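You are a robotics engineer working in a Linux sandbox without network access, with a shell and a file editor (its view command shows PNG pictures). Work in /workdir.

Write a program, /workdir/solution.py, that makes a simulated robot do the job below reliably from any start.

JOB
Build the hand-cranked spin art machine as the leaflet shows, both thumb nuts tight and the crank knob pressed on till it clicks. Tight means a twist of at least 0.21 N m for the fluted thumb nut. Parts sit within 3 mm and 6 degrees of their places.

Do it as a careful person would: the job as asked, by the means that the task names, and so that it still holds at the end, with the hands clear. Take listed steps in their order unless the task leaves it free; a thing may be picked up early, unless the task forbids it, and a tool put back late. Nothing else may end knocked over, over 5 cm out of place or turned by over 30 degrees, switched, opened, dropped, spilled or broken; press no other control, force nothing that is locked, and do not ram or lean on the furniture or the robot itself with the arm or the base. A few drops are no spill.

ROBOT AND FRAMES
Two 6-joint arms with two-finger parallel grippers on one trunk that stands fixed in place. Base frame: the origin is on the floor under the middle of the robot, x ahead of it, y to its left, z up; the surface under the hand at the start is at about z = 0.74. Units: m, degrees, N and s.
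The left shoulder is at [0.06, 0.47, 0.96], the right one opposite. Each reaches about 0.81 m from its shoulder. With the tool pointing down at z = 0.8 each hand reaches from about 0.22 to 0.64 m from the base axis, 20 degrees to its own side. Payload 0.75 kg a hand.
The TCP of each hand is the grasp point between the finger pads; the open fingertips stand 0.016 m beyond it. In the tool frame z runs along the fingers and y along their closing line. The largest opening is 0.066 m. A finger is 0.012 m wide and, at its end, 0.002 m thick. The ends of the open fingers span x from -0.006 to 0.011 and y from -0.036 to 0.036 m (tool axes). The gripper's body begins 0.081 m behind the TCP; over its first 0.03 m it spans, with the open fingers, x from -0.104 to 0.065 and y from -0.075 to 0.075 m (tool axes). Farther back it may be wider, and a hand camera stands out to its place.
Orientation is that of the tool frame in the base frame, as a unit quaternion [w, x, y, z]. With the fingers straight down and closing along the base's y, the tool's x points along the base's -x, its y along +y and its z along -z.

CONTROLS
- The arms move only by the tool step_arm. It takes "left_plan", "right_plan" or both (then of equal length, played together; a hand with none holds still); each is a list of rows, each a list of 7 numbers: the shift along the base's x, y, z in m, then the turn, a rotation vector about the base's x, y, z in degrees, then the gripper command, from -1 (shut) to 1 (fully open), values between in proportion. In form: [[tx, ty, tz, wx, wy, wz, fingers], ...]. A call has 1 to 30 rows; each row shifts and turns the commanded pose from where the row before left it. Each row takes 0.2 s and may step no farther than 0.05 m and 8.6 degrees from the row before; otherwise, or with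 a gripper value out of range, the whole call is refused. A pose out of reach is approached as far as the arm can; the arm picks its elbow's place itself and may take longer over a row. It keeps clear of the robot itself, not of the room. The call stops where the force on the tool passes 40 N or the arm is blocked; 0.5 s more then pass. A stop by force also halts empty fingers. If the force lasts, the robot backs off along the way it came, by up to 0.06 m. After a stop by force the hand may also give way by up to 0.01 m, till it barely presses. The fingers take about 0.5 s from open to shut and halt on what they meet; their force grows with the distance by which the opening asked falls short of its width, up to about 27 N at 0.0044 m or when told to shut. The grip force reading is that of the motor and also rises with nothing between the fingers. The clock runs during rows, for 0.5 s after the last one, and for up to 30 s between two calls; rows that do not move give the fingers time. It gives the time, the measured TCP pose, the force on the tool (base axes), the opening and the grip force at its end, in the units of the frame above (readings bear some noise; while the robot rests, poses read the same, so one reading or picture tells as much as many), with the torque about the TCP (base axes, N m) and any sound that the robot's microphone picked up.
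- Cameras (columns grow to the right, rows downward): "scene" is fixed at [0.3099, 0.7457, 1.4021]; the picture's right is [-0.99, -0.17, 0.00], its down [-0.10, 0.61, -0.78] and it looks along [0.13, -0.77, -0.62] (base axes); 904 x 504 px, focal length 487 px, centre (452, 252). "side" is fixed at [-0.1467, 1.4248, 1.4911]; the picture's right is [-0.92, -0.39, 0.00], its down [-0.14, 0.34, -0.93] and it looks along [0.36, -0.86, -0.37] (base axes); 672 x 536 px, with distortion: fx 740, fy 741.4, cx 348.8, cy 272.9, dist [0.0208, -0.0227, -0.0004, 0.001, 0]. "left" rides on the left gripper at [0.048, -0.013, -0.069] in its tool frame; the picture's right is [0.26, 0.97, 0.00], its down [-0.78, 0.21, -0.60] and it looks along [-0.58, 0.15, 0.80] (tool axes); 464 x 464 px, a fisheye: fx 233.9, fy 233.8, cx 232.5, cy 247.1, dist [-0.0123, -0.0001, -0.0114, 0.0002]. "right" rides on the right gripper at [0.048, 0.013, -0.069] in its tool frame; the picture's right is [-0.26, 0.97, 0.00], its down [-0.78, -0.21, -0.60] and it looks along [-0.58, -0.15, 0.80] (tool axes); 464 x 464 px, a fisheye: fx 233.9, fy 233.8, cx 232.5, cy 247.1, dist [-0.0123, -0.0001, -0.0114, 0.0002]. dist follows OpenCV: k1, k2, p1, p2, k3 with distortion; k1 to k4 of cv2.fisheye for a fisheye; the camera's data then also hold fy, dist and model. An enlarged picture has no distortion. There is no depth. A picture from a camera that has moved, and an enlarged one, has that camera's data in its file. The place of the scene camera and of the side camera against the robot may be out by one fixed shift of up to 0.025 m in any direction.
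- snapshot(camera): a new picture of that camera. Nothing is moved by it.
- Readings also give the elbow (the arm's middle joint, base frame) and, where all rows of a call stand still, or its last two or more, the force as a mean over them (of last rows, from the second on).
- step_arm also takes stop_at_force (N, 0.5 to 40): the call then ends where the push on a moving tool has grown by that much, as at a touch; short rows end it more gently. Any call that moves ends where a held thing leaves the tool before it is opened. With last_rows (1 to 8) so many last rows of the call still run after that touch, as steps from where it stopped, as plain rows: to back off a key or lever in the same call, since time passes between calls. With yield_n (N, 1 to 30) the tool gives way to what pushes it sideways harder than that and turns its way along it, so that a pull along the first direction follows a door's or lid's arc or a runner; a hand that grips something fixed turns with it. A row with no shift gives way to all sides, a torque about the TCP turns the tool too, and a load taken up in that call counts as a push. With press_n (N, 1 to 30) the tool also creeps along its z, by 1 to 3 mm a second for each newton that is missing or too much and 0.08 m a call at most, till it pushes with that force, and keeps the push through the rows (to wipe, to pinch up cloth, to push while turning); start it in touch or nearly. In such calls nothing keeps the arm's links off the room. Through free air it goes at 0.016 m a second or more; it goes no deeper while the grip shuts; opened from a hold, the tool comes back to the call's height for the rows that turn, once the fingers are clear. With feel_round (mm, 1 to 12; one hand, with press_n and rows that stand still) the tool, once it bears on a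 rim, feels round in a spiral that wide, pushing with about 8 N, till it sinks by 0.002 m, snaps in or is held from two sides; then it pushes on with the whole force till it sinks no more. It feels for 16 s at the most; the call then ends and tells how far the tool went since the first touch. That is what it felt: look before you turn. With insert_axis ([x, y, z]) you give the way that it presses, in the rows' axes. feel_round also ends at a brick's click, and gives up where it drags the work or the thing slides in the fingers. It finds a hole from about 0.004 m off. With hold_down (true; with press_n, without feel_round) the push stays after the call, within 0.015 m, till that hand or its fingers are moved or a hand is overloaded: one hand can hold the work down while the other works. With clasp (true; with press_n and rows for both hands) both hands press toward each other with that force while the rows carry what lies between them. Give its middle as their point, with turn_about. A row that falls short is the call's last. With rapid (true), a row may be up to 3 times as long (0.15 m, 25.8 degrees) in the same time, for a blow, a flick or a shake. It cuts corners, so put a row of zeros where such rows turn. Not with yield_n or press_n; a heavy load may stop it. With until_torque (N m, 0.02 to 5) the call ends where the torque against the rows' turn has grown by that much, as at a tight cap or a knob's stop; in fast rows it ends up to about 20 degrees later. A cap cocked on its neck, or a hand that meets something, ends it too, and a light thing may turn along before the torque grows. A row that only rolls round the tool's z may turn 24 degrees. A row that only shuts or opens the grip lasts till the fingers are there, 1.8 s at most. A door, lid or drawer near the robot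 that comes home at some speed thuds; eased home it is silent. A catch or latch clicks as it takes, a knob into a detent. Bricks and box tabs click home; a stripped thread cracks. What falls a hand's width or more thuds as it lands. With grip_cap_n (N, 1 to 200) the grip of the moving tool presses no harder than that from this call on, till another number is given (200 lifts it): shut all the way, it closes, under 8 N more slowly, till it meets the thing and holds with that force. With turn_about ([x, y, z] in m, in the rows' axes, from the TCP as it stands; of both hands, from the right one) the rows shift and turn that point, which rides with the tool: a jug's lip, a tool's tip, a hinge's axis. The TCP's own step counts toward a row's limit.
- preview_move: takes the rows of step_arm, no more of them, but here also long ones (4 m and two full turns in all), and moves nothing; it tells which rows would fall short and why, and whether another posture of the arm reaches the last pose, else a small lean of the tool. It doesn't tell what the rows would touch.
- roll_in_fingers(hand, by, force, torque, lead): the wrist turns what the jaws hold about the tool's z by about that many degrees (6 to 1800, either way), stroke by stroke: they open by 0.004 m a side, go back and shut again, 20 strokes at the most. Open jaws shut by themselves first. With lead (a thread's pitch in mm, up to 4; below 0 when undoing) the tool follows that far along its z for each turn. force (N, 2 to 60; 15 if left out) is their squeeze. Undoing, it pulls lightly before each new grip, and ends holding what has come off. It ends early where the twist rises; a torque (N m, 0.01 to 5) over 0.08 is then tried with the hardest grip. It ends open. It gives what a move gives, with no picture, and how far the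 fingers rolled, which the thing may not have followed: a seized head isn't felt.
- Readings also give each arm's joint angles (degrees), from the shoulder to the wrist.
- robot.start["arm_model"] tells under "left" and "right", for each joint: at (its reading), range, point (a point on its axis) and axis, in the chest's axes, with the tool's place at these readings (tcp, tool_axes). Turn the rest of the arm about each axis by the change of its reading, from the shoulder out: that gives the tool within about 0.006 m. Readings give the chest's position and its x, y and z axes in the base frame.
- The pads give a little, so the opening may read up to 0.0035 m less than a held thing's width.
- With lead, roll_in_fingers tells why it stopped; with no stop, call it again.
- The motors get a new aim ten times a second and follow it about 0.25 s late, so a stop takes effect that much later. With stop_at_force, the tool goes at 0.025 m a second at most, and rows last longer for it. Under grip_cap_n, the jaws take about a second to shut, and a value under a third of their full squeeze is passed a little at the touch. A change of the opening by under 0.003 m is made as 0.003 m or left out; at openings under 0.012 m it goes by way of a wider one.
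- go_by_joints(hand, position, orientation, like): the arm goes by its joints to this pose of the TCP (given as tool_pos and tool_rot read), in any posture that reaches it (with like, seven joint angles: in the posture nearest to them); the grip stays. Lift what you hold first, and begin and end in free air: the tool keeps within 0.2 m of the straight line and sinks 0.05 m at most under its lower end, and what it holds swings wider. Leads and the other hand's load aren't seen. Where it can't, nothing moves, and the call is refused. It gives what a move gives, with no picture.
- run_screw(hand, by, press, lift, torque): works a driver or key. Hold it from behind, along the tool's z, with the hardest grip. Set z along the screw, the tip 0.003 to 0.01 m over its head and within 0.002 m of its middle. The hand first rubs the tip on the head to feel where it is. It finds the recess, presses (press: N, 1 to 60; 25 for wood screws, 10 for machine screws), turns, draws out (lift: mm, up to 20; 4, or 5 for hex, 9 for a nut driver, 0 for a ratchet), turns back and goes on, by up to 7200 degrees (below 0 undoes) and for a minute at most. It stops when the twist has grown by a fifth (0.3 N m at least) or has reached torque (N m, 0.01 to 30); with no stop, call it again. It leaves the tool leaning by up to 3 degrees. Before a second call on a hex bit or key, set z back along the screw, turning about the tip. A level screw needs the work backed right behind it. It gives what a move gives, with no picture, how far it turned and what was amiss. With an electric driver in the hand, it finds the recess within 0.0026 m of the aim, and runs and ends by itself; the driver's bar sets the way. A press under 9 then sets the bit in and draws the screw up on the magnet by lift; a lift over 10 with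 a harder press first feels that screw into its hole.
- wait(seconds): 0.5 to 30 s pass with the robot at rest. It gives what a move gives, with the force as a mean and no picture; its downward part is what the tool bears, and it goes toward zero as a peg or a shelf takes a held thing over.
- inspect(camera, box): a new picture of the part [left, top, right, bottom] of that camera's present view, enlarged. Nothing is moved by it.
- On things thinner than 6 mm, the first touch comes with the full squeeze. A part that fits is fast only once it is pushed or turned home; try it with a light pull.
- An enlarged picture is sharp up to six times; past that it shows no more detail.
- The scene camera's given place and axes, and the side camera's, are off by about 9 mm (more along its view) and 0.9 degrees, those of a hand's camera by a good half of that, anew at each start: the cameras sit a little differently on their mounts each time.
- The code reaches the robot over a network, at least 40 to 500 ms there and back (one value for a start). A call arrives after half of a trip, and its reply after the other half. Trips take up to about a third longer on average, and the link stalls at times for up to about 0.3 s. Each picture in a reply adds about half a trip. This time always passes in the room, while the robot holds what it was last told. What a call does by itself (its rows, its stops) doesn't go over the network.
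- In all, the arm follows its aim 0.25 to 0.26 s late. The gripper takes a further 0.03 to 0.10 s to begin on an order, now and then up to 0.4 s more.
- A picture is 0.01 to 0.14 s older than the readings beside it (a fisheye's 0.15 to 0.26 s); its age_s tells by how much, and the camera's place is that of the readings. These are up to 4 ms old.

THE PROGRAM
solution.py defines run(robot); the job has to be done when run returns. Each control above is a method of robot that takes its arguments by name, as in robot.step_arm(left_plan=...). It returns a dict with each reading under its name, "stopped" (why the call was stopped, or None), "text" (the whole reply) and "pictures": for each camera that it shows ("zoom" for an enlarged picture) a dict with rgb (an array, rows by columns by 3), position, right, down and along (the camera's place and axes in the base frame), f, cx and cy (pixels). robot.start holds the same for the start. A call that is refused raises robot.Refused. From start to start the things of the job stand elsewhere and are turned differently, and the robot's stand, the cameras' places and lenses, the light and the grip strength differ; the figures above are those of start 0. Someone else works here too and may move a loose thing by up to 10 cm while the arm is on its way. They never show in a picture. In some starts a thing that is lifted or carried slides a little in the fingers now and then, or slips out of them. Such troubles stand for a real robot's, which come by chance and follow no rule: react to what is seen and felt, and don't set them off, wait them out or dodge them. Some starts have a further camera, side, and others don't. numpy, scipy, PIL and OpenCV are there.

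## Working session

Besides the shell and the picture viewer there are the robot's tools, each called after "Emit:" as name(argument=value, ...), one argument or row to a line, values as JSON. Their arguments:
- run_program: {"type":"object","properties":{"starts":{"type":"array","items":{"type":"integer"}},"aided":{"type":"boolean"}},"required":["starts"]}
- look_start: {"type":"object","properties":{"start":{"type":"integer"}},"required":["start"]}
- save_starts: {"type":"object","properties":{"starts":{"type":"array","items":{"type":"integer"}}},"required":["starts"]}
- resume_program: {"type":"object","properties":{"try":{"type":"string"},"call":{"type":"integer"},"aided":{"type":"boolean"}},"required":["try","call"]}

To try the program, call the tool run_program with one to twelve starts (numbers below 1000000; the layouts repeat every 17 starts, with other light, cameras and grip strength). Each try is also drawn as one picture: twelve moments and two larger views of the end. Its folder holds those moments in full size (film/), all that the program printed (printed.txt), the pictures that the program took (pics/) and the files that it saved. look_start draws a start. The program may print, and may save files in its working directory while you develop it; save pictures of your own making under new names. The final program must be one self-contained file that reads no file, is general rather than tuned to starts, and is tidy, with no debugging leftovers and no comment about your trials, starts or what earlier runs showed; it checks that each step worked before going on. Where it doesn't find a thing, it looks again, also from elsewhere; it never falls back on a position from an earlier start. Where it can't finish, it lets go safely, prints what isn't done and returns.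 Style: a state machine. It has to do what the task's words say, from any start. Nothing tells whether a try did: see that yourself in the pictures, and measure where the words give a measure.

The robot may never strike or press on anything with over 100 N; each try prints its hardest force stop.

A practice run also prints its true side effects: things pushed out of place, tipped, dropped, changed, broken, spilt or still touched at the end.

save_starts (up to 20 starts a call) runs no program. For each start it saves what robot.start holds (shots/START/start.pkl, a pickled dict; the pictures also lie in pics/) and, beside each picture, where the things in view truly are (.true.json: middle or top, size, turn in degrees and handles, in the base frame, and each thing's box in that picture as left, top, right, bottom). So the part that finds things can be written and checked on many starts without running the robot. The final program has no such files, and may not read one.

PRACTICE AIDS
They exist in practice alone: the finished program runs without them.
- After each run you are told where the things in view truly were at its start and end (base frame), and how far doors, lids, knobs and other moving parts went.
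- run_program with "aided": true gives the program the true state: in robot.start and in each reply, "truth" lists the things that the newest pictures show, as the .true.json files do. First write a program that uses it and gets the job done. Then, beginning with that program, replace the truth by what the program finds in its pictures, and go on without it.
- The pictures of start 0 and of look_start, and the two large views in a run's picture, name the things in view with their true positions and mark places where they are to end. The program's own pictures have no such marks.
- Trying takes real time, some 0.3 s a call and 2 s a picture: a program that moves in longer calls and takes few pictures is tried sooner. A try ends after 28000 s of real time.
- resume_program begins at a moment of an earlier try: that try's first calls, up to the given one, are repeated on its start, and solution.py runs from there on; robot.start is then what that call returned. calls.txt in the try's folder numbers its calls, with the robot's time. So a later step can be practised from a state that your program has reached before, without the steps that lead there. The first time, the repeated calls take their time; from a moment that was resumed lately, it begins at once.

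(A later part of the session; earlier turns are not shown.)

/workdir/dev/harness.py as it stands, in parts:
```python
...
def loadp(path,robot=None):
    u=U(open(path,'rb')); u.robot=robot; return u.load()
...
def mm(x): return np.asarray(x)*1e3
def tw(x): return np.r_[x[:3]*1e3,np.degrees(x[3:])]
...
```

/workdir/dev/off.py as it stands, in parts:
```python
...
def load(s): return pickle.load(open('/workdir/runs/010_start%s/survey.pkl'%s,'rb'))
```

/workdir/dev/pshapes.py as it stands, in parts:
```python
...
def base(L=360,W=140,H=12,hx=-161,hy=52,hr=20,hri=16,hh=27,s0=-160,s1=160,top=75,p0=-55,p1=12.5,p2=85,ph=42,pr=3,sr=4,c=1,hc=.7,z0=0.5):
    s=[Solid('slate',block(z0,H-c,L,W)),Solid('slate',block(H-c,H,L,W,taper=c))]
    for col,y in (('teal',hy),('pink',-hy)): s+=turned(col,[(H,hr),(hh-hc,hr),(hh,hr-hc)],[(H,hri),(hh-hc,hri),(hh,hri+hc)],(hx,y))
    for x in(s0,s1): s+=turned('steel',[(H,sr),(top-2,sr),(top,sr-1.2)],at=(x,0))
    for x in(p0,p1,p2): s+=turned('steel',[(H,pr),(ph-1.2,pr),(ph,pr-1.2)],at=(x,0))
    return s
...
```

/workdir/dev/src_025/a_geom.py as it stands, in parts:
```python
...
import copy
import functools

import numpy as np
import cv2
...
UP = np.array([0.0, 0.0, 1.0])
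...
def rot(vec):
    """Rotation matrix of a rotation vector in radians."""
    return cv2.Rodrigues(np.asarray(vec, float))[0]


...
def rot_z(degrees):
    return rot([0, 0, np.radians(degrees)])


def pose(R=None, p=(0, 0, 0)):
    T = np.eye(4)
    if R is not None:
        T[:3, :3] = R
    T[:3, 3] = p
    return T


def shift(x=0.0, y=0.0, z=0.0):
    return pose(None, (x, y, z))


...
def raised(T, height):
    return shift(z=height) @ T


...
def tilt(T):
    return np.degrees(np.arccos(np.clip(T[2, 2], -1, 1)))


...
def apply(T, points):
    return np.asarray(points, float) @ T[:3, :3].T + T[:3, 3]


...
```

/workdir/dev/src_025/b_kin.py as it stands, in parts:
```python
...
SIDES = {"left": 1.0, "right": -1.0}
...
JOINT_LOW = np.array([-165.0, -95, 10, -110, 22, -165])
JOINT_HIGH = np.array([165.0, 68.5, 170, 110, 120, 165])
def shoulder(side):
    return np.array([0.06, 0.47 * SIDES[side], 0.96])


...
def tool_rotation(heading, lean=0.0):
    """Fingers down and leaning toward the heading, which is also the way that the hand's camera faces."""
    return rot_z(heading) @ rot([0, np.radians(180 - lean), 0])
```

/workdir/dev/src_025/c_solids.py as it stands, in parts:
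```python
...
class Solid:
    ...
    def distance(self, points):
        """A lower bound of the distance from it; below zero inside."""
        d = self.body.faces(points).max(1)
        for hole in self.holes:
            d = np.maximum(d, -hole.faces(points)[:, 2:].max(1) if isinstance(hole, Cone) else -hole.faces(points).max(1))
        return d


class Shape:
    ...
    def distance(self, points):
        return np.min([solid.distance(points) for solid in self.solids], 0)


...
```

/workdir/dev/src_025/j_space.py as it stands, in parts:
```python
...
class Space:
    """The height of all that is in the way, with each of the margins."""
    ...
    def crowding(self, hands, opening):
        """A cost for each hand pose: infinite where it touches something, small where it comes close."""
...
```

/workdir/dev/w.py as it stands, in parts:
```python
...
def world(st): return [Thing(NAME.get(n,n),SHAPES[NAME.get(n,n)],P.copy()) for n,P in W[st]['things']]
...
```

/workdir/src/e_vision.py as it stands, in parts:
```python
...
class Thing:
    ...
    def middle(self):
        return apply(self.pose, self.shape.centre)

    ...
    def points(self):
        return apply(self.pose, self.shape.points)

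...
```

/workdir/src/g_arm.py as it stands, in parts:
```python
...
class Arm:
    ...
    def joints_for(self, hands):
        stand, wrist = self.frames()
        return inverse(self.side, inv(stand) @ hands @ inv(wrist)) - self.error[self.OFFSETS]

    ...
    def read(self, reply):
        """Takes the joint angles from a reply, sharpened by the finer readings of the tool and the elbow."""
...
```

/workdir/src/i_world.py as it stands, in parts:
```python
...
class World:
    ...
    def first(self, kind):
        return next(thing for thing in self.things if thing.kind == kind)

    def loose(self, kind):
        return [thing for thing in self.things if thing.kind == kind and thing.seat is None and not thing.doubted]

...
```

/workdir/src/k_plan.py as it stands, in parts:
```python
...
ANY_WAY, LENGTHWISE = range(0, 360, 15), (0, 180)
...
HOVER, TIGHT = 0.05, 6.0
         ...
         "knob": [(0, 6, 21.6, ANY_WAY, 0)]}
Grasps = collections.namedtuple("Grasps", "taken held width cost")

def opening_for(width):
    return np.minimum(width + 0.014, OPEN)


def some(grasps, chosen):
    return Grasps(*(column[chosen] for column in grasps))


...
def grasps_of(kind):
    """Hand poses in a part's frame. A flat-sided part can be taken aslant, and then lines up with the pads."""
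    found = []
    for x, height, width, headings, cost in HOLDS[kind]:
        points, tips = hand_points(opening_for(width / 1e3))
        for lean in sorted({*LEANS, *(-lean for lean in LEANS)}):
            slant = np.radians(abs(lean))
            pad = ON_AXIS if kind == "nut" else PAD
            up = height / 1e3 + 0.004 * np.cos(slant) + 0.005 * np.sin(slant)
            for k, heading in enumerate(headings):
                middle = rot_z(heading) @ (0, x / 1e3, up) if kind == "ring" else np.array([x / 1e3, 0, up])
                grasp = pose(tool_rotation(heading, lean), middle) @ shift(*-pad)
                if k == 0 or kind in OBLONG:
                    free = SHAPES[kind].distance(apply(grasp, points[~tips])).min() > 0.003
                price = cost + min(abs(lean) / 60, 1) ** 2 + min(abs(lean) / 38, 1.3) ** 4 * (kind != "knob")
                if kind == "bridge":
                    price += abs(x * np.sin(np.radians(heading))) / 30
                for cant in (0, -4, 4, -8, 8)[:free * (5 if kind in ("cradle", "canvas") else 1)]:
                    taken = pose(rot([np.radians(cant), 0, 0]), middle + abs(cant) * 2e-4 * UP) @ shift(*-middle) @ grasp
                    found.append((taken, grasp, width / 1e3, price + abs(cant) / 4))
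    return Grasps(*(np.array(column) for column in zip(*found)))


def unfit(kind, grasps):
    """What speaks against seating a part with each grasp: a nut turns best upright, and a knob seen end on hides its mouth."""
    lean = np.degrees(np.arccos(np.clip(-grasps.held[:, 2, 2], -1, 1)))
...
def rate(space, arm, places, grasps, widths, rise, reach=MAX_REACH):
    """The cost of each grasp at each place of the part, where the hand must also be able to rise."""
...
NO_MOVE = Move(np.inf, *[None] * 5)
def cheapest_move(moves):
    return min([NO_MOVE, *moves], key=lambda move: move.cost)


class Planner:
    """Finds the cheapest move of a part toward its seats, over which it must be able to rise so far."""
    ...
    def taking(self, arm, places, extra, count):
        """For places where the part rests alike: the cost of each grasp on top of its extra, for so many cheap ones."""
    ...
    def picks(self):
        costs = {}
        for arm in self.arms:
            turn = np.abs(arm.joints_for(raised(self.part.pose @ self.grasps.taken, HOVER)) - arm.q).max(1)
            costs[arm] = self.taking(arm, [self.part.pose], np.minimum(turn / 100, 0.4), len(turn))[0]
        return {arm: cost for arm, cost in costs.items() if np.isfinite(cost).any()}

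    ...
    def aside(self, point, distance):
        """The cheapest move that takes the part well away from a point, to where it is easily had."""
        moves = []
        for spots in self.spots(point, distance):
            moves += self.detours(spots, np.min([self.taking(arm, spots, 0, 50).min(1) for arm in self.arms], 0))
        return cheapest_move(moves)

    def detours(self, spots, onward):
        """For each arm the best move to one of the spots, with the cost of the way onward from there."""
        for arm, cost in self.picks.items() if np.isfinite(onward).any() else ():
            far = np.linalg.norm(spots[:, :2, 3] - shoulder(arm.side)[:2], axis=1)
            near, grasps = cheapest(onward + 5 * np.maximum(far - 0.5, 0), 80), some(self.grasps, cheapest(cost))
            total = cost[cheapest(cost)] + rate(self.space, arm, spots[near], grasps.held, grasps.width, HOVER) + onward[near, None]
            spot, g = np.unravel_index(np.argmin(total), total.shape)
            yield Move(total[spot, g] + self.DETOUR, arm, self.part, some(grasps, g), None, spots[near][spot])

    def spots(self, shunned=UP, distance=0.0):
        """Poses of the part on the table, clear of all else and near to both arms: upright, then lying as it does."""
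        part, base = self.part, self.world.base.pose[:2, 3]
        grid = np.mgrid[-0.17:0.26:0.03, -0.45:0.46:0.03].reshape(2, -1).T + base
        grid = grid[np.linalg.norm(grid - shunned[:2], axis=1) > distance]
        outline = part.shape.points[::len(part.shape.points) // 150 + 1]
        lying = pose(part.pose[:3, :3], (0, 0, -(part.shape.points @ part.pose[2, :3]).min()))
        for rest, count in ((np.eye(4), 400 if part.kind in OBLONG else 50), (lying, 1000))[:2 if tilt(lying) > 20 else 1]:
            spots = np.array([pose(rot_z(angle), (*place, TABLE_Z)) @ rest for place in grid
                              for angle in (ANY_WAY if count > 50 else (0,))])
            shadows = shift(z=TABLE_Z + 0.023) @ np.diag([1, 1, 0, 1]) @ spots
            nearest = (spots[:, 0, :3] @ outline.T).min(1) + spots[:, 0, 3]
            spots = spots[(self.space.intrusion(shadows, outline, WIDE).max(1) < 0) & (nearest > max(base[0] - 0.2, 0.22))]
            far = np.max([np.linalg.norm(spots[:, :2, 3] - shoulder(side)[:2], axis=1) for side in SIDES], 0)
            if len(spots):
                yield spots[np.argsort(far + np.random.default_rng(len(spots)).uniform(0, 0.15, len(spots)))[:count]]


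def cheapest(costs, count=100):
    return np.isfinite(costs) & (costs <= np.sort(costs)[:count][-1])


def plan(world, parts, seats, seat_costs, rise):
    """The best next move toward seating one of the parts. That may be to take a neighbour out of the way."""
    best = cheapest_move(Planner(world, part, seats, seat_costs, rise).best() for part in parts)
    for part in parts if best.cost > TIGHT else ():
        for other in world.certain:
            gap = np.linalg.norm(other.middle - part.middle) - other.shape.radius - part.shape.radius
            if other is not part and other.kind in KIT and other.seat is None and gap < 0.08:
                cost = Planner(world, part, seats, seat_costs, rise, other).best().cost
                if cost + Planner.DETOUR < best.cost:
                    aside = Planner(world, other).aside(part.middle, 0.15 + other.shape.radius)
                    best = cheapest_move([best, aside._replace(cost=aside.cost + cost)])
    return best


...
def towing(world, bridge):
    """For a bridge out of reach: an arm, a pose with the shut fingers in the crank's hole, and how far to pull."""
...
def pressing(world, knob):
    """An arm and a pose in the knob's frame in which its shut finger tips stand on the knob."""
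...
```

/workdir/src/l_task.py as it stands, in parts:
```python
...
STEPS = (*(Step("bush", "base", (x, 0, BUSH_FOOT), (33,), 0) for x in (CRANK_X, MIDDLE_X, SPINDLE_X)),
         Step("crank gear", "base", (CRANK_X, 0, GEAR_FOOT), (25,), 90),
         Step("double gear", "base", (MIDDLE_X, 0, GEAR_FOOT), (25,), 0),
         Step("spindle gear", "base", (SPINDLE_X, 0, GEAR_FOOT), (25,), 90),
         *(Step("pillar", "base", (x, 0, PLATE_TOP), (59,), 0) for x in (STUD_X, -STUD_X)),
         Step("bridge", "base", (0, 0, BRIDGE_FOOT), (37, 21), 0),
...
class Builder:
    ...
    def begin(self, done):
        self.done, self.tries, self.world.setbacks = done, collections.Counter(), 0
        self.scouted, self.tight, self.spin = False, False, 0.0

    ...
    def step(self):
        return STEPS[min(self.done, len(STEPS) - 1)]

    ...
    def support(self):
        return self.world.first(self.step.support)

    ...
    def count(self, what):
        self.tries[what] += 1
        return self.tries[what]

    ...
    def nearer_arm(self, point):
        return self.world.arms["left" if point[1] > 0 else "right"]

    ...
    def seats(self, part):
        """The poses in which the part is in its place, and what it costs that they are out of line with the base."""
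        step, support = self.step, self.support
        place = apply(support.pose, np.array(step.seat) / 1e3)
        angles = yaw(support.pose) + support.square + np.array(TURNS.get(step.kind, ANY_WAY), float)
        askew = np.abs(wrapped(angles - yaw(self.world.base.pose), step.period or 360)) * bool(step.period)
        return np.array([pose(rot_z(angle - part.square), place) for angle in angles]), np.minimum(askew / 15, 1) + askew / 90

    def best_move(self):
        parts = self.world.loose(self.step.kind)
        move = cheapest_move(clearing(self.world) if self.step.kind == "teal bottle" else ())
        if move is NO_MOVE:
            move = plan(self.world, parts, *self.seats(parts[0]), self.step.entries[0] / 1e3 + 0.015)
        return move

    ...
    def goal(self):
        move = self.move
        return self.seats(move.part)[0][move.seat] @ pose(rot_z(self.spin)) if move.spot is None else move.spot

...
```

```bash
cd /workdir/dev; cat > sim.py <<'EOF'
"""sim.py from to : planner-only runs on random layouts"""
from harness import *
import harness
class Q: n=0; t=0
harness.R=Q; harness.LOG=open('/dev/null','w')
ZONE={'bridge':(120,167,-34,16),'bowl':(-115,10,310,445),'ring':(100,290,280,445),'crank gear':(60,290,-330,-250),'double gear':(-70,200,-540,-360),'cradle':(-80,265,-560,-225),'canvas':(-175,20,-540,-300),
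 'spindle gear':(-110,270,-530,-320),'teal bottle':(-185,185,-510,-220),'pink bottle':(-185,125,-535,-70),'crank arm':(-185,255,40,300),'knob':(-195,130,-335,325),'nut':(-195,120,-560,60),'pillar':(-200,195,-360,325),'bush':(-200,180,-220,310)}
def layout(seed):
    rng=np.random.default_rng(seed); B,_=loadp('/workdir/runs/028_start19/ck/66.pkl'); W=B.world
    b=pose(rot_z(rng.uniform(-95,-85)),(rng.choice([rng.uniform(.365,.40),rng.uniform(.365,.5)]),rng.uniform(-.11,.085),TABLE_Z)); W.base.pose=b
    W.leaflet.pose=pose(rot_z(rng.uniform(-98,-82)),b[:3,3]+(rng.uniform(.215,.26),rng.uniform(-.2,.2),0)); st=W.first('stand'); st.pose=W.leaflet.pose
    W.things=[W.things[0],W.base,W.leaflet,st]
    for k,z in ZONE.items():
        for _ in range(KIT[k]):
            tree=spatial.cKDTree(np.vstack([t.points[:,:2] for t in W.things[1:]]))
            for it in range(3000):
                x=rng.uniform(*z[:2]) if k not in SMALL or rng.random()<.4 else rng.uniform(z[0],-95)
                a=rng.choice([-90,90])+rng.uniform(-3,3) if k=='bridge' else rng.uniform(0,360)
                t=Thing(k,pose(rot_z(a),b[:3,3]+(x/1e3,rng.uniform(*z[2:])/1e3,0))@RESTS[k][int(k=='knob')]); t.pose[:2,3]+=t.pose[:2,3]-t.middle[:2]; t.score=1
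                P=t.points
                inside=any(o.shape.distance(apply(inv(o.pose),[[*t.middle[:2],TABLE_Z+h] for h in(.002,.006)])).min()<0 or o.kind=='ring' and np.linalg.norm(o.middle-t.middle)<.09 for o in W.things[1:])
                if P[:,0].min()>max(.187,b[0,3]-.205) and tree.query(P[:,:2])[0].min()>(.018 if k!='bridge' else .004) and not inside and np.linalg.norm(t.middle[:2]-shoulder('left' if t.middle[1]>0 else 'right')[:2])<(.66 if k!='bridge' else 1): break
            else: return layout(seed+100000)
            W.things.append(t)
    return B
def go(B,verbose=False):
    W=B.world; out=[]
    for done in range(B.done,len(STEPS)):
        B.begin(done); kind=B.step.kind; txt=''
        if B.step.support in SQUARES: B.support.square=np.random.default_rng(done).uniform(0,90)
        if not W.loose(kind): continue
        for it in range(8):
            m=B.best_move()
            if kind=='bridge' and m.cost>7 and B.count('tow')<=2:
                br=W.loose(kind)[0]; tw=towing(W,br)
                if tw: txt+='tow '; br.pose=br.pose@shift(x=tw[2])
                continue
            if m is NO_MOVE and hasattr(l_task,'dragging') and B.count('drag')<3:
                d=dragging(W,W.loose(kind)[0])
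                if d: txt+='DRAG '; W.loose(kind)[0].pose=shift(*d[2])@W.loose(kind)[0].pose; continue
            if m is NO_MOVE: p=W.loose(kind)[0]; return out+['%s:%sNONE %s %.0f'%(kind,txt,mm(p.middle[:2]).round(),yaw(p.pose) if tilt(p.pose)<20 else np.degrees(np.arctan2(p.pose[1,2],p.pose[0,2])))]
            B.move=m; B.spin=0; goal=B.goal
            txt+='%s%s%.0f/%.0f(%.1f)'%('' if m.spot is None else 'via' if m.part.kind==kind else 'ASIDE-'+m.part.kind,m.arm.side[0].upper(),180-tilt(m.part.pose@m.grasp.taken),180-tilt(goal@m.grasp.held),m.cost)
            m.part.pose=goal
            if m.spot is None: m.part.seat=inv(W.base.pose)@goal; break
        else: return out+['%s:LOOP %s'%(kind,txt)]
        if verbose or 'ASIDE' in txt or 'DRAG' in txt or max(map(float,re.findall(r'\((.*?)\)',txt)))>8: out.append(kind+':'+txt)
    try: pressing(W,W.first('knob'))
    except Setback: out.append('NONE press')
    return out
if __name__=='__main__':
    seeds=range(int(sys.argv[1]),int(sys.argv[2])) if len(sys.argv)==3 else map(int,sys.argv[1].split(','))
    for s in seeds:
        t0=time.time(); B=layout(s); o=go(B); print(s,'%.0fs'%(time.time()-t0),mm(B.world.base.pose[:2,3]).round(),' | '.join(o),flush=True)
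EOF
export OMP_NUM_THREADS=1; (timeout 560 python3 sim.py 0 40 > simA.txt 2>&1 &); timeout 560 python3 sim.py 40 80 > simB.txt 2>&1; sleep 5; cat simA.txt simB.txt | wc -l; cat simA.txt simB.txt | grep -E 'NONE|LOOP|Error' | cut -c1-250
```

```text
80
2 10s [375.   7.] bush:ASIDE-bowlL8/8(5.3)L24/24(2.8) | teal bottle:ASIDE-crank armL0/0(3.4)viaR4/4(2.4)L0/0(0.4) | knob:NONE [205. -47.] -72
11 7s [446. -81.] cradle:NONE [ 677. -630.] 78
18 4s [390.  79.] nut:NONE [ 228. -462.] -168
22 12s [372. -20.] bush:ASIDE-pillarL4/4(7.4)L20/20(3.7) | knob:NONE [208. -81.] 96
26 2s [373.  49.] bush:NONE [212. 356.] -21
29 7s [435. -85.] cradle:NONE [ 688. -505.] 79
30 5s [377.  43.] nut:NONE [ 205. -366.] -174
35 4s [381. -91.] nut:NONE [ 203. -302.] -140
38 5s [374.  72.] bush:ASIDE-pink bottleR0/0(7.3)R28/28(4.8) | nut:NONE [ 219. -469.] 40
40 6s [389.  25.] nut:NONE [ 219. -476.] 170
46 3s [368.  72.] bush:ASIDE-pink bottleL0/0(5.9)L20/20(3.4) | bush:NONE [233. 307.] -122
51 4s [376.  43.] nut:NONE [ 225. -361.] -130
54 4s [376. -93.] nut:NONE [ 211. -397.] -173
59 16s [395. -44.] nut:ASIDE-teal bottleR4/4(6.6)viaR14/14(4.5)L0/0(1.0) | knob:NONE [271. 125.] -175
63 10s [392. -71.] nut:ASIDE-pink bottleR8/8(11.2)viaR20/20(13.8)viaL8/8(4.2)L0/0(0.4) | teal bottle:ASIDE-crank armL28/28(5.2)R28/28(2.1) | knob:NONE [205. 211.] 105
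71 7s [383. -70.] knob:NONE [206. -41.] 92
75 4s [370.  72.] nut:NONE [ 240. -474.] 11
```

```bash
cd /workdir/dev; sed -n 1,54p ../src/b_kin.py | grep -n "JOINT_\|HAND" ; cat > q2.py <<'EOF'
from sim import *
L=pickle.load(open('layouts.pkl','rb'))
d=sorted((round(1e3*min(np.linalg.norm(Thing(k,p).middle[:2]-shoulder(s)[:2]) for s in SIDES)),k,s) for s in L for k,p in L[s] if k in KIT); print(d[:12]); print([x for x in d if x[1]!='bridge'][-8:])
for seed,kind in((18,'nut'),(75,'nut'),(51,'nut'),(46,'bush'),(35,'nut')):
    B=layout(seed); W=B.world
    p=min(W.loose(kind),key=lambda t:min(np.linalg.norm(t.middle[:2]-shoulder(s)[:2]) for s in SIDES)); arm=B.nearer_arm(p.middle)
    W.things=[t for t in W.things if t.kind not in KIT or t is p]
    g=grasps_of(kind); hands=p.pose@g.taken; sp=Space(W,p); c=sp.crowding(hands,opening_for(g.width[0])); ok=np.isfinite(c)&(hands[:,2,2]<-.4)
    q=arm.joints_for(hands[ok]); print(seed,mm(p.middle).round(),ok.sum(),'low',(q<JOINT_LOW).sum(0),'high',(q>JOINT_HIGH).sum(0),'minviol',np.maximum(JOINT_LOW-q,q-JOINT_HIGH).max(1).min(),q[np.argmin(np.maximum(JOINT_LOW-q,q-JOINT_HIGH).max(1))])
    q=arm.joints_for(raised(hands[ok],HOVER)); print('   raised',np.maximum(JOINT_LOW-q,q-JOINT_HIGH).max(1).min(), Planner(W,p).trouble)
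st=pickle.load(open('/workdir/shots/0/start.pkl','rb')); print([j['range'] for j in st['arm_model']['left']['joints']] if 'joints' in st['arm_model']['left'] else st['arm_model']['left'].keys())
EOF
python3 q2.py
```

```text
7:ELBOW_OFFSET, UPPER_ARM, FOREARM, HAND = 0.05955, 0.3, 0.3, 0.1998
8:JOINT_LOW = np.array([-165.0, -95, 10, -110, 22, -165])
9:JOINT_HIGH = np.array([165.0, 68.5, 170, 110, 120, 165])
26:    return T @ shift(z=HAND), np.array(points), np.array(axes)
39:    d = T[..., :3, 3] - HAND * R[..., 2] - shoulder(side)
[(181, 'pink bottle', 11), (184, 'canvas', 9), (196, 'teal bottle', 2), (206, 'canvas', 2), (213, 'teal bottle', 10), (227, 'canvas', 7), (227, 'teal bottle', 8), (229, 'nut', 8), (230, 'nut', 9), (239, 'nut', 15), (241, 'canvas', 14), (244, 'bowl', 7)]
[(642, 'ring', 9), (649, 'spindle gear', 14), (650, 'crank gear', 0), (652, 'spindle gear', 6), (664, 'pillar', 12), (666, 'ring', 5), (700, 'crank arm', 1), (718, 'bush', 16)]
18 [ 228. -462.  750.] 117 low [ 0  0  0  0  7 35] high [ 0  0  0  0  0 30] minviol -39.5234137604204 [  6.9  29.  130.4  -4.9  61.8  -1.1]
   raised -41.92703351355652 1.146962414550695
75 [ 240. -474.  750.] 152 low [ 0  0  0  0 10 39] high [ 0  0  0  0  0 36] minviol -39.305921558517554 [-15.3  29.1 130.1  12.7  61.3   8.5]
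   raised -43.92923771733405 0.8897987942894585
51 [ 225. -361.  750.] 110 low [ 0  0  0  0  3 30] high [ 0  0  0  0  0 11] minviol -38.94591066855227 [ 33.8  28.1 127.2  -1.6  60.9   0.6]
   raised -45.54541427097172 0.7975086521080352
46 [233. 307. 744.] 110 low [ 0  0  0  0  5 29] high [0 0 0 0 0 3] minviol -36.85012962764452 [ 33.9  31.6 120.   13.9  60.7   7.1]
   raised -45.21940377698411 0.7179129507961655
35 [ 203. -302.  750.] 52 low [ 0  0  0  0  0 13] high [0 0 0 0 0 0] minviol -38.96842175364648 [ 40.9  29.5 123.7   9.3  62.5   9.1]
   raised -45.895291744194026 1.8227672786877989
dict_keys(['at', 'range', 'point', 'axis', 'slides', 'tcp', 'tool_axes'])
```

```bash
cd /workdir/dev; cat > q3.py <<'EOF'
from sim import *
ims=[]
for seed in map(int,sys.argv[1].split(',')):
    B=layout(seed); o=go(B); W=B.world; p=W.loose(B.step.kind)[0]
    H=Space(W).heights[0]; c=((p.middle[:2]-MAP_LOW)/CELL).astype(int); H=np.pad(H,100,mode='edge')[c[0]+50:c[0]+190,c[1]+30:c[1]+170]
    im=cv2.applyColorMap(np.uint8(np.clip((H-TABLE_Z)/.13,0,1)**.6*255),cv2.COLORMAP_VIRIDIS); im=cv2.resize(im,None,fx=2,fy=2,interpolation=0)
    cv2.circle(im,(140,100),3,(0,0,255),-1)
    for t in W.things:
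        if t.kind in KIT: u=(t.middle[:2]-p.middle[:2])/CELL*2+(100,140); cv2.putText(im,t.kind[:9],(int(u[1])-20,int(u[0])),0,.4,(255,255,255),1)
    cv2.putText(im,'%d %s'%(seed,p.kind),(3,272),0,.5,(0,255,255),1); ims.append(im)
while len(ims)%5: ims.append(ims[0]*0)
cv2.imwrite('m.png',np.vstack([np.hstack(ims[i:i+5]) for i in range(0,len(ims),5)]))
EOF
python3 q3.py 2,18,22,26,30,35,38,40,46,51,54,59,63,71,75
```

```text
(no output)
```

View /workdir/dev/m.png

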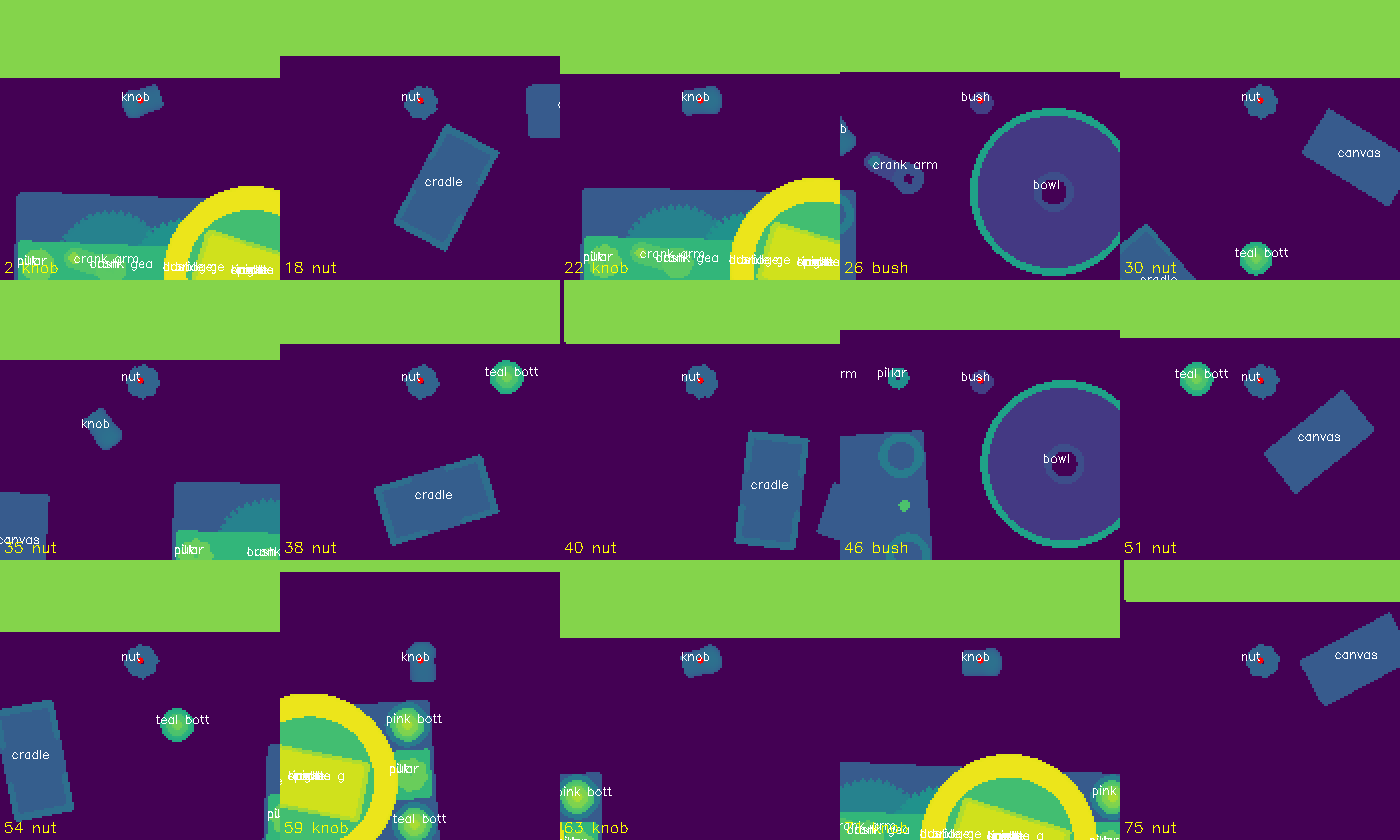

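```bash
cd /workdir/dev; cat > q4.py <<'EOF'
from sim import *
for seed in map(int,sys.argv[1].split(',')):
    B=layout(seed); o=go(B); W=B.world; p=W.loose(B.step.kind)[0]; print(seed,B.done,o[-1],mm(W.base.pose[:2,3]))
    P=Planner(W,p,*B.seats(p),B.step.entries[0]/1e3+.015)
    print({a.side:c.min() for a,c in P.picks.items()}, {a.side:c.min() for a,c in P.puts.items()})
    for spots in P.spots():
        on=[P.taking(arm, spots, P.puts[arm].min(0), 150).min(1) for arm in P.arms]; print(len(spots),mm(spots[:,:2,3].min(0)),mm(spots[:,:2,3].max(0)),[np.isfinite(x).sum() for x in on],[m.cost for m in P.detours(spots,np.min(on,0))])
EOF
python3 q4.py 75,54,35,26,46,59
```

```text
75 10 nut:NONE [ 240. -474.] 11 [370.4  72. ]
{'right': np.float64(0.8930843171207681)} {'left': np.float64(0.002209453584721173), 'right': np.float64(inf)}
50 [ 260.4 -288. ] [620.4 252. ] [np.int64(15), np.int64(0)] [np.float64(inf)]
54 10 nut:NONE [ 211. -397.] -173 [375.8 -93.2]
{'right': np.float64(5.661201340010102)} {'left': np.float64(0.002111354281227119), 'right': np.float64(inf)}
50 [ 235.8 -243.2] [625.8 326.8] [np.int64(20), np.int64(0)] [np.float64(inf)]
35 10 nut:NONE [ 203. -302.] -140 [381.  -91.1]
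{'right': np.float64(1.8728423780843664)} {'left': np.float64(0.0021751847831326214), 'right': np.float64(inf)}
50 [ 241.  -391.1] [601.  328.9] [np.int64(14), np.int64(0)] [np.float64(inf)]
26 2 bush:NONE [212. 356.] -21 [373.2  48.6]
{} {'left': np.float64(1.314688531247497), 'right': np.float64(1.5965781649688897)}
50 [ 233.2 -341.4] [623.2 318.6] [np.int64(23), np.int64(35)] []
46 2 bush:NONE [233. 307.] -122 [367.7  72.1]
{} {'left': np.float64(1.315161729200626), 'right': np.float64(1.7598441440689805)}
50 [ 257.7 -347.9] [617.7 312.1] [np.int64(7), np.int64(46)] []
59 18 knob:NONE [271. 125.] -175 [394.7 -43.6]
{'left': np.float64(2.5694758713102273)} {'left': np.float64(5.618211694657814), 'right': np.float64(0.008691651843487549)}
50 [ 254.7 -313.6] [584.7 286.4] [np.int64(23), np.int64(17)] [np.float64(inf)]
1000 [ 224.7 -283.6] [614.7 316.4] [np.int64(174), np.int64(199)] [np.float64(inf)]
```

```bash
cd /workdir; cp -r src dev/src_027; python3 - <<'EOF'
p='/workdir/src/k_plan.py'; s=open(p).read()
s=s.replace('''                    found.append((taken, grasp, width / 1e3, price + abs(cant) / 4))
    return Grasps''','''                    found.append((taken, grasp, width / 1e3, price + abs(cant) / 4))
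    for heading, side in itertools.product(np.arange(0, 360, 7.5), (-1, 1)) if kind in END_TO_END else ():
        length = SHAPES[kind].high[2]
        grasp = pose(rot_z(heading) @ rot([side * np.pi / 2, 0, 0]) @ tool_rotation(0), length / 2 * UP) @ shift(*-PAD)
        found.append((grasp, grasp, length, 1.0))
    return Grasps''')
s=s.replace('''Grasps = collections.namedtuple''','''END_TO_END = ("knob", "pillar")
Grasps = collections.namedtuple''')
s=s.replace('''        for spots in self.spots(point, distance):
            moves += self.detours(spots, np.min([self.taking(arm, spots, 0, 50).min(1) for arm in self.arms], 0))
        return cheapest_move(moves)''','''        for spots in self.spots(point, distance) if self.picks else ():
            moves += self.detours(spots, np.min([self.taking(arm, spots, 0, 50).min(1) for arm in self.arms], 0))
        return cheapest_move(moves)''')
s=s.replace('''            near, grasps = cheapest(onward + 5 * np.maximum(far - 0.5, 0), 80), some(self.grasps, cheapest(cost))
            total = cost[cheapest(cost)] + rate(self.space, arm, spots[near], grasps.held, grasps.width, HOVER) + onward[near, None]
            spot, g''','''            grasps = some(self.grasps, cheapest(cost))
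            for count in (80, 500):
                near = cheapest(onward + 5 * np.maximum(far - 0.5, 0), count)
                total = cost[cheapest(cost)] + rate(self.space, arm, spots[near], grasps.held, grasps.width, HOVER) + onward[near, None]
                if total.min() < cost.min() + onward.min() + 3:
                    break
            spot, g''')
s=s.replace('''        grid = np.mgrid[-0.17:0.26:0.03, -0.45:0.46:0.03].reshape(2, -1).T + base''','''        grid = np.mgrid[-0.17:0.26:0.03, -0.6:0.61:0.03].reshape(2, -1).T + base''')
s=s.replace('''        for rest, count in ((np.eye(4), 400 if part.kind in OBLONG else 50), (lying, 1000))[:2 if tilt(lying) > 20 else 1]:
            spots = np.array([pose(rot_z(angle), (*place, TABLE_Z)) @ rest for place in grid
                              for angle in (ANY_WAY if count > 50 else (0,))])''','''        for rest, count in ((np.eye(4), 400 if part.kind in OBLONG else 200), (lying, 1000))[:2 if tilt(lying) > 20 else 1]:
            spots = np.array([pose(rot_z(angle), (*place, TABLE_Z)) @ rest for place in grid
                              for angle in (ANY_WAY if count > 200 else range(0, 360, 90))])''')
s=s.replace('''                    aside = Planner(world, other).aside(part.middle, 0.15 + other.shape.radius)
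                    best = cheapest_move([best, aside._replace(cost=aside.cost + cost)])
    return best''','''                    mover = Planner(world, other)
                    for room, fine in ((0.15, 0), (gap + part.shape.radius + 0.04, 2)):
                        aside = mover.aside(part.middle, room + other.shape.radius)
                        best = cheapest_move([best, aside._replace(cost=aside.cost + cost + fine)])
    if best is NO_MOVE:
        return cheapest_move(Planner(world, part).aside(part.middle, 0.05) for part in parts)
    return best''')
open(p,'w').write(s)
p='/workdir/src/a_geom.py'; s=open(p).read()
s=s.replace("import functools\n","import functools\nimport itertools\n"); open(p,'w').write(s)
EOF
cd dev; export OMP_NUM_THREADS=1; (python3 sim.py 2,11,18,22,26,29,30,35,38 > simA.txt 2>&1 &); python3 sim.py 40,46,51,54,59,63,71,75 > simB.txt 2>&1; sleep 20; cat simA.txt simB.txt | cut -c1-260
python3 - <<'EOF'
from harness import *
for k in KIT: print(k,[(round(tilt(r)),round(1e3*apply(r,SHAPES[k].centre)[2])) for r in RESTS[k]])
EOF
```

```text
2 18s [375.   7.] bush:ASIDE-bowlL8/8(5.1)L24/24(2.8) | teal bottle:ASIDE-crank armL0/0(3.4)viaR4/4(2.4)L0/0(0.4) | knob:viaR30/30(8.6)R42/45(3.3)
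11 9s [446. -81.] cradle:NONE [ 677. -630.] 78
18 12s [390.  79.] canvas:viaR9/4(12.7)R31/31(3.6)
22 17s [372. -20.] bush:ASIDE-pillarL0/0(7.2)L20/20(3.7)
26 16s [373.  49.] bush:ASIDE-bowlL8/8(5.7)L14/14(3.4) | nut:viaR31/31(9.0)viaL8/8(2.6)L0/0(0.4) | teal bottle:ASIDE-knobL12/12(5.6)viaR0/0(2.4)L24/24(1.5)
29 6s [435. -85.] cradle:NONE [ 688. -505.] 79
30 16s [377.  43.] teal bottle:ASIDE-knobR8/8(5.5)viaR0/0(2.4)L0/0(0.4)
35 7s [381. -91.] teal bottle:ASIDE-crank armR4/4(2.5)R24/24(1.3)
38 14s [374.  72.] bush:ASIDE-pink bottleR0/0(7.2)R28/28(4.8) | nut:viaR28/28(11.2)viaL8/8(2.9)L0/0(0.4) | teal bottle:ASIDE-crank armR20/20(4.3)viaR20/20(3.0)L0/0(0.4)
40 16s [389.  25.] teal bottle:ASIDE-crank armR24/24(4.4)viaR8/8(3.0)L0/0(0.4) | knob:viaR38/38(8.9)R42/45(3.3)
46 22s [368.  72.] bush:ASIDE-bowlL4/4(4.4)L4/4(2.1) | bush:ASIDE-pink bottleR0/0(6.0)L20/20(3.6) | teal bottle:ASIDE-knobL15/15(5.6)ASIDE-crank armL14/14(5.7)viaR0/0(2.4)L0/0(0.4)
51 13s [376.  43.] teal bottle:ASIDE-crank armL4/4(3.2)ASIDE-knobR15/15(5.6)viaR4/4(2.3)L0/0(0.4)
54 11s [376. -93.] nut:ASIDE-teal bottleR4/4(6.7)viaR28/28(6.7)L0/0(1.4) | teal bottle:ASIDE-knobL19/19(5.8)L0/0(0.4) | crank arm:viaL8/8(9.2)R0/0(2.9)
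59 18s [395. -44.] nut:ASIDE-teal bottleR4/4(5.4)viaR4/4(3.1)L0/0(0.7) | knob:viaL12/12(12.2)viaL47/40(6.1)R0/0(0.4)
63 11s [392. -71.] nut:ASIDE-pink bottleR8/8(7.8)viaR24/24(5.4)L0/0(0.4) | teal bottle:ASIDE-crank armL28/28(5.2)R28/28(2.1) | knob:viaL23/23(15.7)R42/45(5.9)
71 10s [383. -70.] teal bottle:ASIDE-knobL30/30(5.6)R28/28(2.0) | knob:viaL15/15(10.1)R44/45(6.6)
75 9s [370.  72.] teal bottle:ASIDE-crank armR28/28(5.0)viaR4/4(2.6)L0/0(0.4)
bush [(0, 4), (90, 10)]
pillar [(0, 20), (90, 9)]
crank gear [(0, 27), (137, 25), (180, 27)]
double gear [(0, 16), (180, 16)]
spindle gear [(0, 35), (56, 30), (102, 15), (180, 35)]
bridge [(0, 10), (180, 10)]
nut [(0, 10), (48, 13), (90, 15), (180, 10)]
teal bottle [(0, 44), (90, 15)]
pink bottle [(0, 44), (90, 15)]
bowl [(0, 26), (90, 82), (180, 26)]
cradle [(0, 12), (90, 29), (180, 12)]
canvas [(0, 8), (90, 25)]
ring [(0, 8), (180, 8)]
crank arm [(0, 14), (90, 14), (127, 11), (180, 14), (127, 11), (90, 14)]
knob [(0, 18), (87, 12), (180, 18)]
```

```bash
cd /workdir/dev; cat > q5.py <<'EOF'
from sim import *
def stage(kind):
    B=layout(1); W=B.world; B.done=0
    for done,st in enumerate(STEPS):
        B.begin(done)
        if st.kind==kind: return B
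        p=W.loose(st.kind)[0]; s,c=B.seats(p); p.pose=s[np.argmin(c)]; p.seat=inv(W.base.pose)@p.pose
for kind in (sys.argv[1].split(',') if len(sys.argv)>1 else KIT):
    if kind=='pink bottle': continue
    for rest in RESTS[kind][1:]:
        res=[]
        for k in range(4):
            B=stage(kind); W=B.world; p=W.loose(kind)[0]; W.things=[t for t in W.things if t is p or t.kind not in KIT or t.seat is not None]
            p.pose=pose(rot_z(20+85*k),W.base.pose[:3,3]+(-.02,-.33-.1*(kind=='bridge'),0))@rest; txt=''
            for it in range(4):
                m=B.best_move()
                if m is NO_MOVE: txt+='NONE'; break
                B.move=m; goal=B.goal; txt+='%s%.0f/%.0f(%.1f)'%('' if m.spot is None else 'via%.0f:'%tilt(goal),180-tilt(p.pose@m.grasp.taken),180-tilt(goal@m.grasp.held),m.cost); p.pose=goal
                if m.spot is None: break
                if tilt(goal)>5 and hasattr(l_task,'tumbling') and abs(tilt(goal)-tilt(rest))>5: break
            res.append(txt)
        print(kind,round(tilt(rest)),res,flush=True)
EOF
OMP_NUM_THREADS=1 python3 q5.py | cut -c1-230
```

```text
bush 90 ['50/40(6.1)', '45/45(6.8)', '50/40(6.1)', 'via90:0/0(12.1)50/40(6.1)']
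pillar 90 ['50/40(6.1)', '45/45(7.1)', '50/40(6.2)', 'via90:0/0(9.2)50/40(6.1)']
crank gear 137 ['NONE', 'NONE', 'NONE', 'NONE']
crank gear 180 ['NONE', 'NONE', 'NONE', 'NONE']
double gear 180 ['NONE', 'NONE', 'NONE', 'NONE']
spindle gear 56 ['43/14(1.4)', '43/14(1.1)', '37/20(1.6)', '16/45(5.7)']
spindle gear 102 ['57/45(7.3)', '47/55(8.3)', '57/45(8.1)', 'via102:3/3(13.2)57/45(7.1)']
spindle gear 180 ['via180:60/60(14.6)via180:60/60(14.6)via180:60/60(14.7)via180:60/60(14.6)', 'via180:60/60(14.5)via180:60/60(14.7)via180:60/60(14.6)via180:60/60(14.7)', 'via180:60/60(14.5)via180:60/60(14.9)via180:60/60(14.6)via18
bridge 180 ['NONE', 'NONE', 'NONE', 'NONE']
nut 48 ['48/0(2.0)', '48/0(1.7)', '48/0(2.0)', 'via0:13/40(5.1)0/0(0.4)']
nut 90 ['via0:55/35(6.6)0/0(0.4)', 'via0:50/40(6.6)0/0(0.4)', 'via0:55/35(6.8)0/0(0.4)', 'via90:0/0(10.2)via0:52/40(7.1)0/0(0.4)']
nut 180 ['NONE', 'NONE', 'NONE', 'NONE']
teal bottle 90 ['55/35(5.0)', '45/45(5.6)', '45/45(7.4)', 'via90:0/0(10.9)55/35(4.8)']
bowl 90 ['66/24(3.2)', 'NONE', '66/24(3.7)', 'NONE']
bowl 180 ['NONE', 'NONE', 'NONE', 'NONE']
cradle 90 ['NONE', 'NONE', 'NONE', 'NONE']
cradle 180 ['NONE', 'NONE', 'NONE', 'NONE']
canvas 90 ['NONE', 'NONE', 'NONE', 'NONE']
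ring 180 ['NONE', 'NONE', 'NONE', 'NONE']
crank arm 90 ['55/35(7.3)', '45/45(8.4)', '55/35(7.6)', 'via90:0/0(15.3)55/35(7.3)']
crank arm 127 ['via127:7/7(14.3)via127:7/7(14.3)via127:7/7(14.2)via127:7/7(14.3)', 'via127:7/7(14.3)via127:7/7(14.4)via127:7/7(14.4)via127:7/7(14.2)', 'via127:7/7(14.4)via127:7/7(14.4)via127:7/7(14.2)via127:7/7(14.2)', 'via127:14/
crank arm 180 ['NONE', 'via180:60/60(17.2)via180:60/60(17.0)via180:60/60(16.8)via180:60/60(17.2)', 'via180:60/60(17.3)via180:60/60(17.5)via180:60/60(17.4)via180:60/60(17.0)', 'via180:60/60(17.4)via180:60/60(17.6)via180:60/60(17.3)
crank arm 127 ['via127:7/7(14.3)via127:7/7(14.2)via127:7/7(14.2)via127:7/7(14.2)', 'via127:7/7(14.2)via127:7/7(14.4)via127:7/7(14.3)via127:7/7(14.3)', 'via127:7/7(14.3)via127:7/7(14.2)via127:7/7(14.2)via127:7/7(14.2)', 'via127:7/7
crank arm 90 ['50/40(9.6)', 'via90:0/0(16.0)55/35(7.9)', '55/35(8.2)', '52/40(9.3)']
knob 87 ['42/45(3.6)', '42/45(3.3)', '35/55(4.8)', '26/65(6.4)']
knob 180 ['via180:60/60(11.0)via180:60/60(11.4)via180:60/60(11.3)via180:60/60(11.4)', 'via180:60/60(11.2)via180:60/60(11.4)via180:60/60(11.6)via180:60/60(11.4)', 'via180:60/60(11.0)via180:60/60(11.4)via180:60/60(11.4)via180:60/60(
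```

```bash
cd /workdir; grep -h -c "" runs/026*/log.txt | tr '\n' ' '; echo; grep -E "slipped|leaves|left the" runs/02[2-6]*/log.txt | cut -c1-200; grep -h "heard" runs/02[2-6]*/texts.txt | grep -v snap | cut -c1-160 | head; python3 - <<'EOF'
import glob,re,numpy as np
for f in sorted(glob.glob('/workdir/runs/02[56]*/log.txt')):
    st='';k='';out=[]
    for l in open(f):
        m=re.match(r'(\d+) \d+s ([A-Z_]+) \d+ (.*)',l)
        if m: st,k=m[2],m[3]; first=True
        m=re.match(r'(\d+) \d+s +hold (\w+) (\d+) moved\(tool\) \[(.*?)\]',l)
        if m:
            v=np.array(m[4].split(),float)
            if st in('INSERT','SET_DOWN') and first and (np.linalg.norm(v[:3])>1.5 or np.linalg.norm(v[3:])>3): out.append('%s@%s %.1fmm %.0fdeg'%(k,m[1],np.linalg.norm(v[:3]),np.linalg.norm(v[3:])))
            first=False
    print(f.split('/')[-2],'; '.join(out))
EOF
```

```text
721 640 717 802 578 766 723 632 691 874 
runs/023_start11/log.txt:432 547s   ! step_arm left joints allow a turn about the tool's z of: [170.0, -170.0] | stopped in row 9 (left hand): the held thing left the tool; the commanded pose is now t
runs/023_start11/log.txt:432 547s SETBACK stopped in row 9 (left hand): the held thing left the tool; the commanded pose is now the measured one
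runs/025_start2/log.txt:508 684s   ! step_arm | stopped in row 5 (right hand): the held thing left the tool; the commanded pose is now the measured one [([0.3991, -0.2111, 0.8365], [-0.8, -2.1, -0.3])
runs/025_start4/log.txt:742 1065s SETBACK the pink bottle has slipped
runs/026_start17/log.txt:978 1189s   ! step_arm | stopped in row 6 (right hand): the held thing left the tool; the commanded pose is now the measured one [([0.5087, -0.2706, 0.8733], [-5.5, -3.0, -1.1
runs/026_start17/log.txt:978 1189s SETBACK stopped in row 6 (right hand): the held thing left the tool; the commanded pose is now the measured one
025_start0 
025_start10 
025_start12 
025_start2 
025_start3 cradle@965 2.7mm 10deg
025_start4 pink bottle@771 1.7mm 1deg; cradle@876 6.2mm 1deg; crank arm@1021 0.4mm 4deg
025_start6 
025_start7 bush@124 2.5mm 1deg; crank gear@194 0.1mm 4deg; double gear@227 1.7mm 4deg
025_start8 cradle@866 1.2mm 4deg
025_start9 spindle gear@303 2.6mm 5deg; spindle gear@352 2.2mm 4deg
026_start13 double gear@301 5.1mm 0deg; pillar@422 2.0mm 0deg; teal bottle@749 1.0mm 4deg
026_start14 
026_start15 nut@660 1.0mm 6deg; cradle@959 4.2mm 0deg; knob@1195 1.0mm 4deg
026_start16 pink bottle@911 3.4mm 3deg; pink bottle@929 3.5mm 3deg; bowl@990 1.1mm 7deg
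026_start17 nut@687 1.7mm 3deg; bowl@942 2.2mm 7deg
026_start18 bush@118 2.1mm 1deg; canvas@1051 4.6mm 1deg
026_start22 pink bottle@865 1.9mm 2deg
026_start26 
026_start28 spindle gear@408 0.7mm 4deg; pillar@489 7.9mm 1deg; canvas@1078 5.8mm 0deg
026_start37 
```

```bash
cd /workdir; W=130 python3 dev/lg.py 023_start11 425 470 'SETB|found|[A-Z]{4}|plan' | head -14; echo; W=130 python3 dev/lg.py 025_start2 500 560 'SETB|found|[A-Z]{4}|plan' | head -14; echo;  W=130 python3 dev/lg.py 025_start4 730 775 'SETB|found|[A-Z]{4}|plan|hold' | head -14; echo; W=130 python3 dev/lg.py 026_start17 968 1000 'SETB|found|[A-Z]{4}|plan|hold' | head -14
```

```text
431 CARRY 17 crank arm
432 SETBACK stopped in row 9 (left hand): the held thing left the tool; the commanded pose is now the measured one
432 RECOVER 17 crank arm
435 CHOOSE 17 crank arm
435 SEARCH 17 crank arm
439 found [('crank arm', 69, (489, 135))] missing []
439 CHOOSE 17 crank arm
439 plan 2.8 left crank arm [489.4 135.2] lean 20 seat cpu 1.9
439 APPROACH 17 crank arm
443 plan 2.0 left crank arm [489.8 136. ] lean 14 seat cpu 0.3
447 TAKE 17 crank arm
459 CARRY 17 crank arm
460 INSERT 17 crank arm

522 CHECK 9 nut
525 SETBACK the nut is not in its seat
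525 RECOVER 9 nut
528 CHOOSE 9 nut
528 plan 0.3 right nut [382.6 -204.4] lean 2 seat cpu 0.4
528 APPROACH 9 nut
532 plan 0.2 right nut [381.8 -204.6] lean 1 seat cpu 0.4
532 TAKE 9 nut
539 TIGHTEN 9 nut

731 plan 1.4 right pink bottle [300.5 -275.2] lean 24 seat cpu 0.2
731 TAKE 12 pink bottle
742 SETBACK the pink bottle has slipped
742 RECOVER 12 pink bottle
745 CHOOSE 12 pink bottle
745 SEARCH 12 pink bottle
748 found [('pink bottle', 91, (304, -269))] missing []
748 CHOOSE 12 pink bottle
748 plan 1.8 right pink bottle [303.9 -269.3] lean 24 seat cpu 0.2
748 APPROACH 12 pink bottle
752 plan 1.6 right pink bottle [302.9 -269.3] lean 24 seat cpu 0.2
752 TAKE 12 pink bottle
767 hold True 86 moved(tool) [-1.4 0 0 0 -0.1 0 ] open 17.6
767 CARRY 12 pink bottle

977 hold True 96 moved(tool) [-0.7 -0.1 -0.4 0.4 -0.1 -0.2] open 56.8
977 CARRY 14 cradle
978 SETBACK stopped in row 6 (right hand): the held thing left the tool; the commanded pose is now the measured one
978 RECOVER 14 cradle
980 CHOOSE 14 cradle
980 SEARCH 14 cradle
984 found [('cradle', 86, (488, -395))] missing []
984 CHOOSE 14 cradle
984 SETBACK the cradle can't be taken
984 RECOVER 14 cradle
986 CHOOSE 14 cradle
986 SEARCH 14 cradle
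989 found [('cradle', 74, (488, -401))] missing []
989 CHOOSE 14 cradle
```

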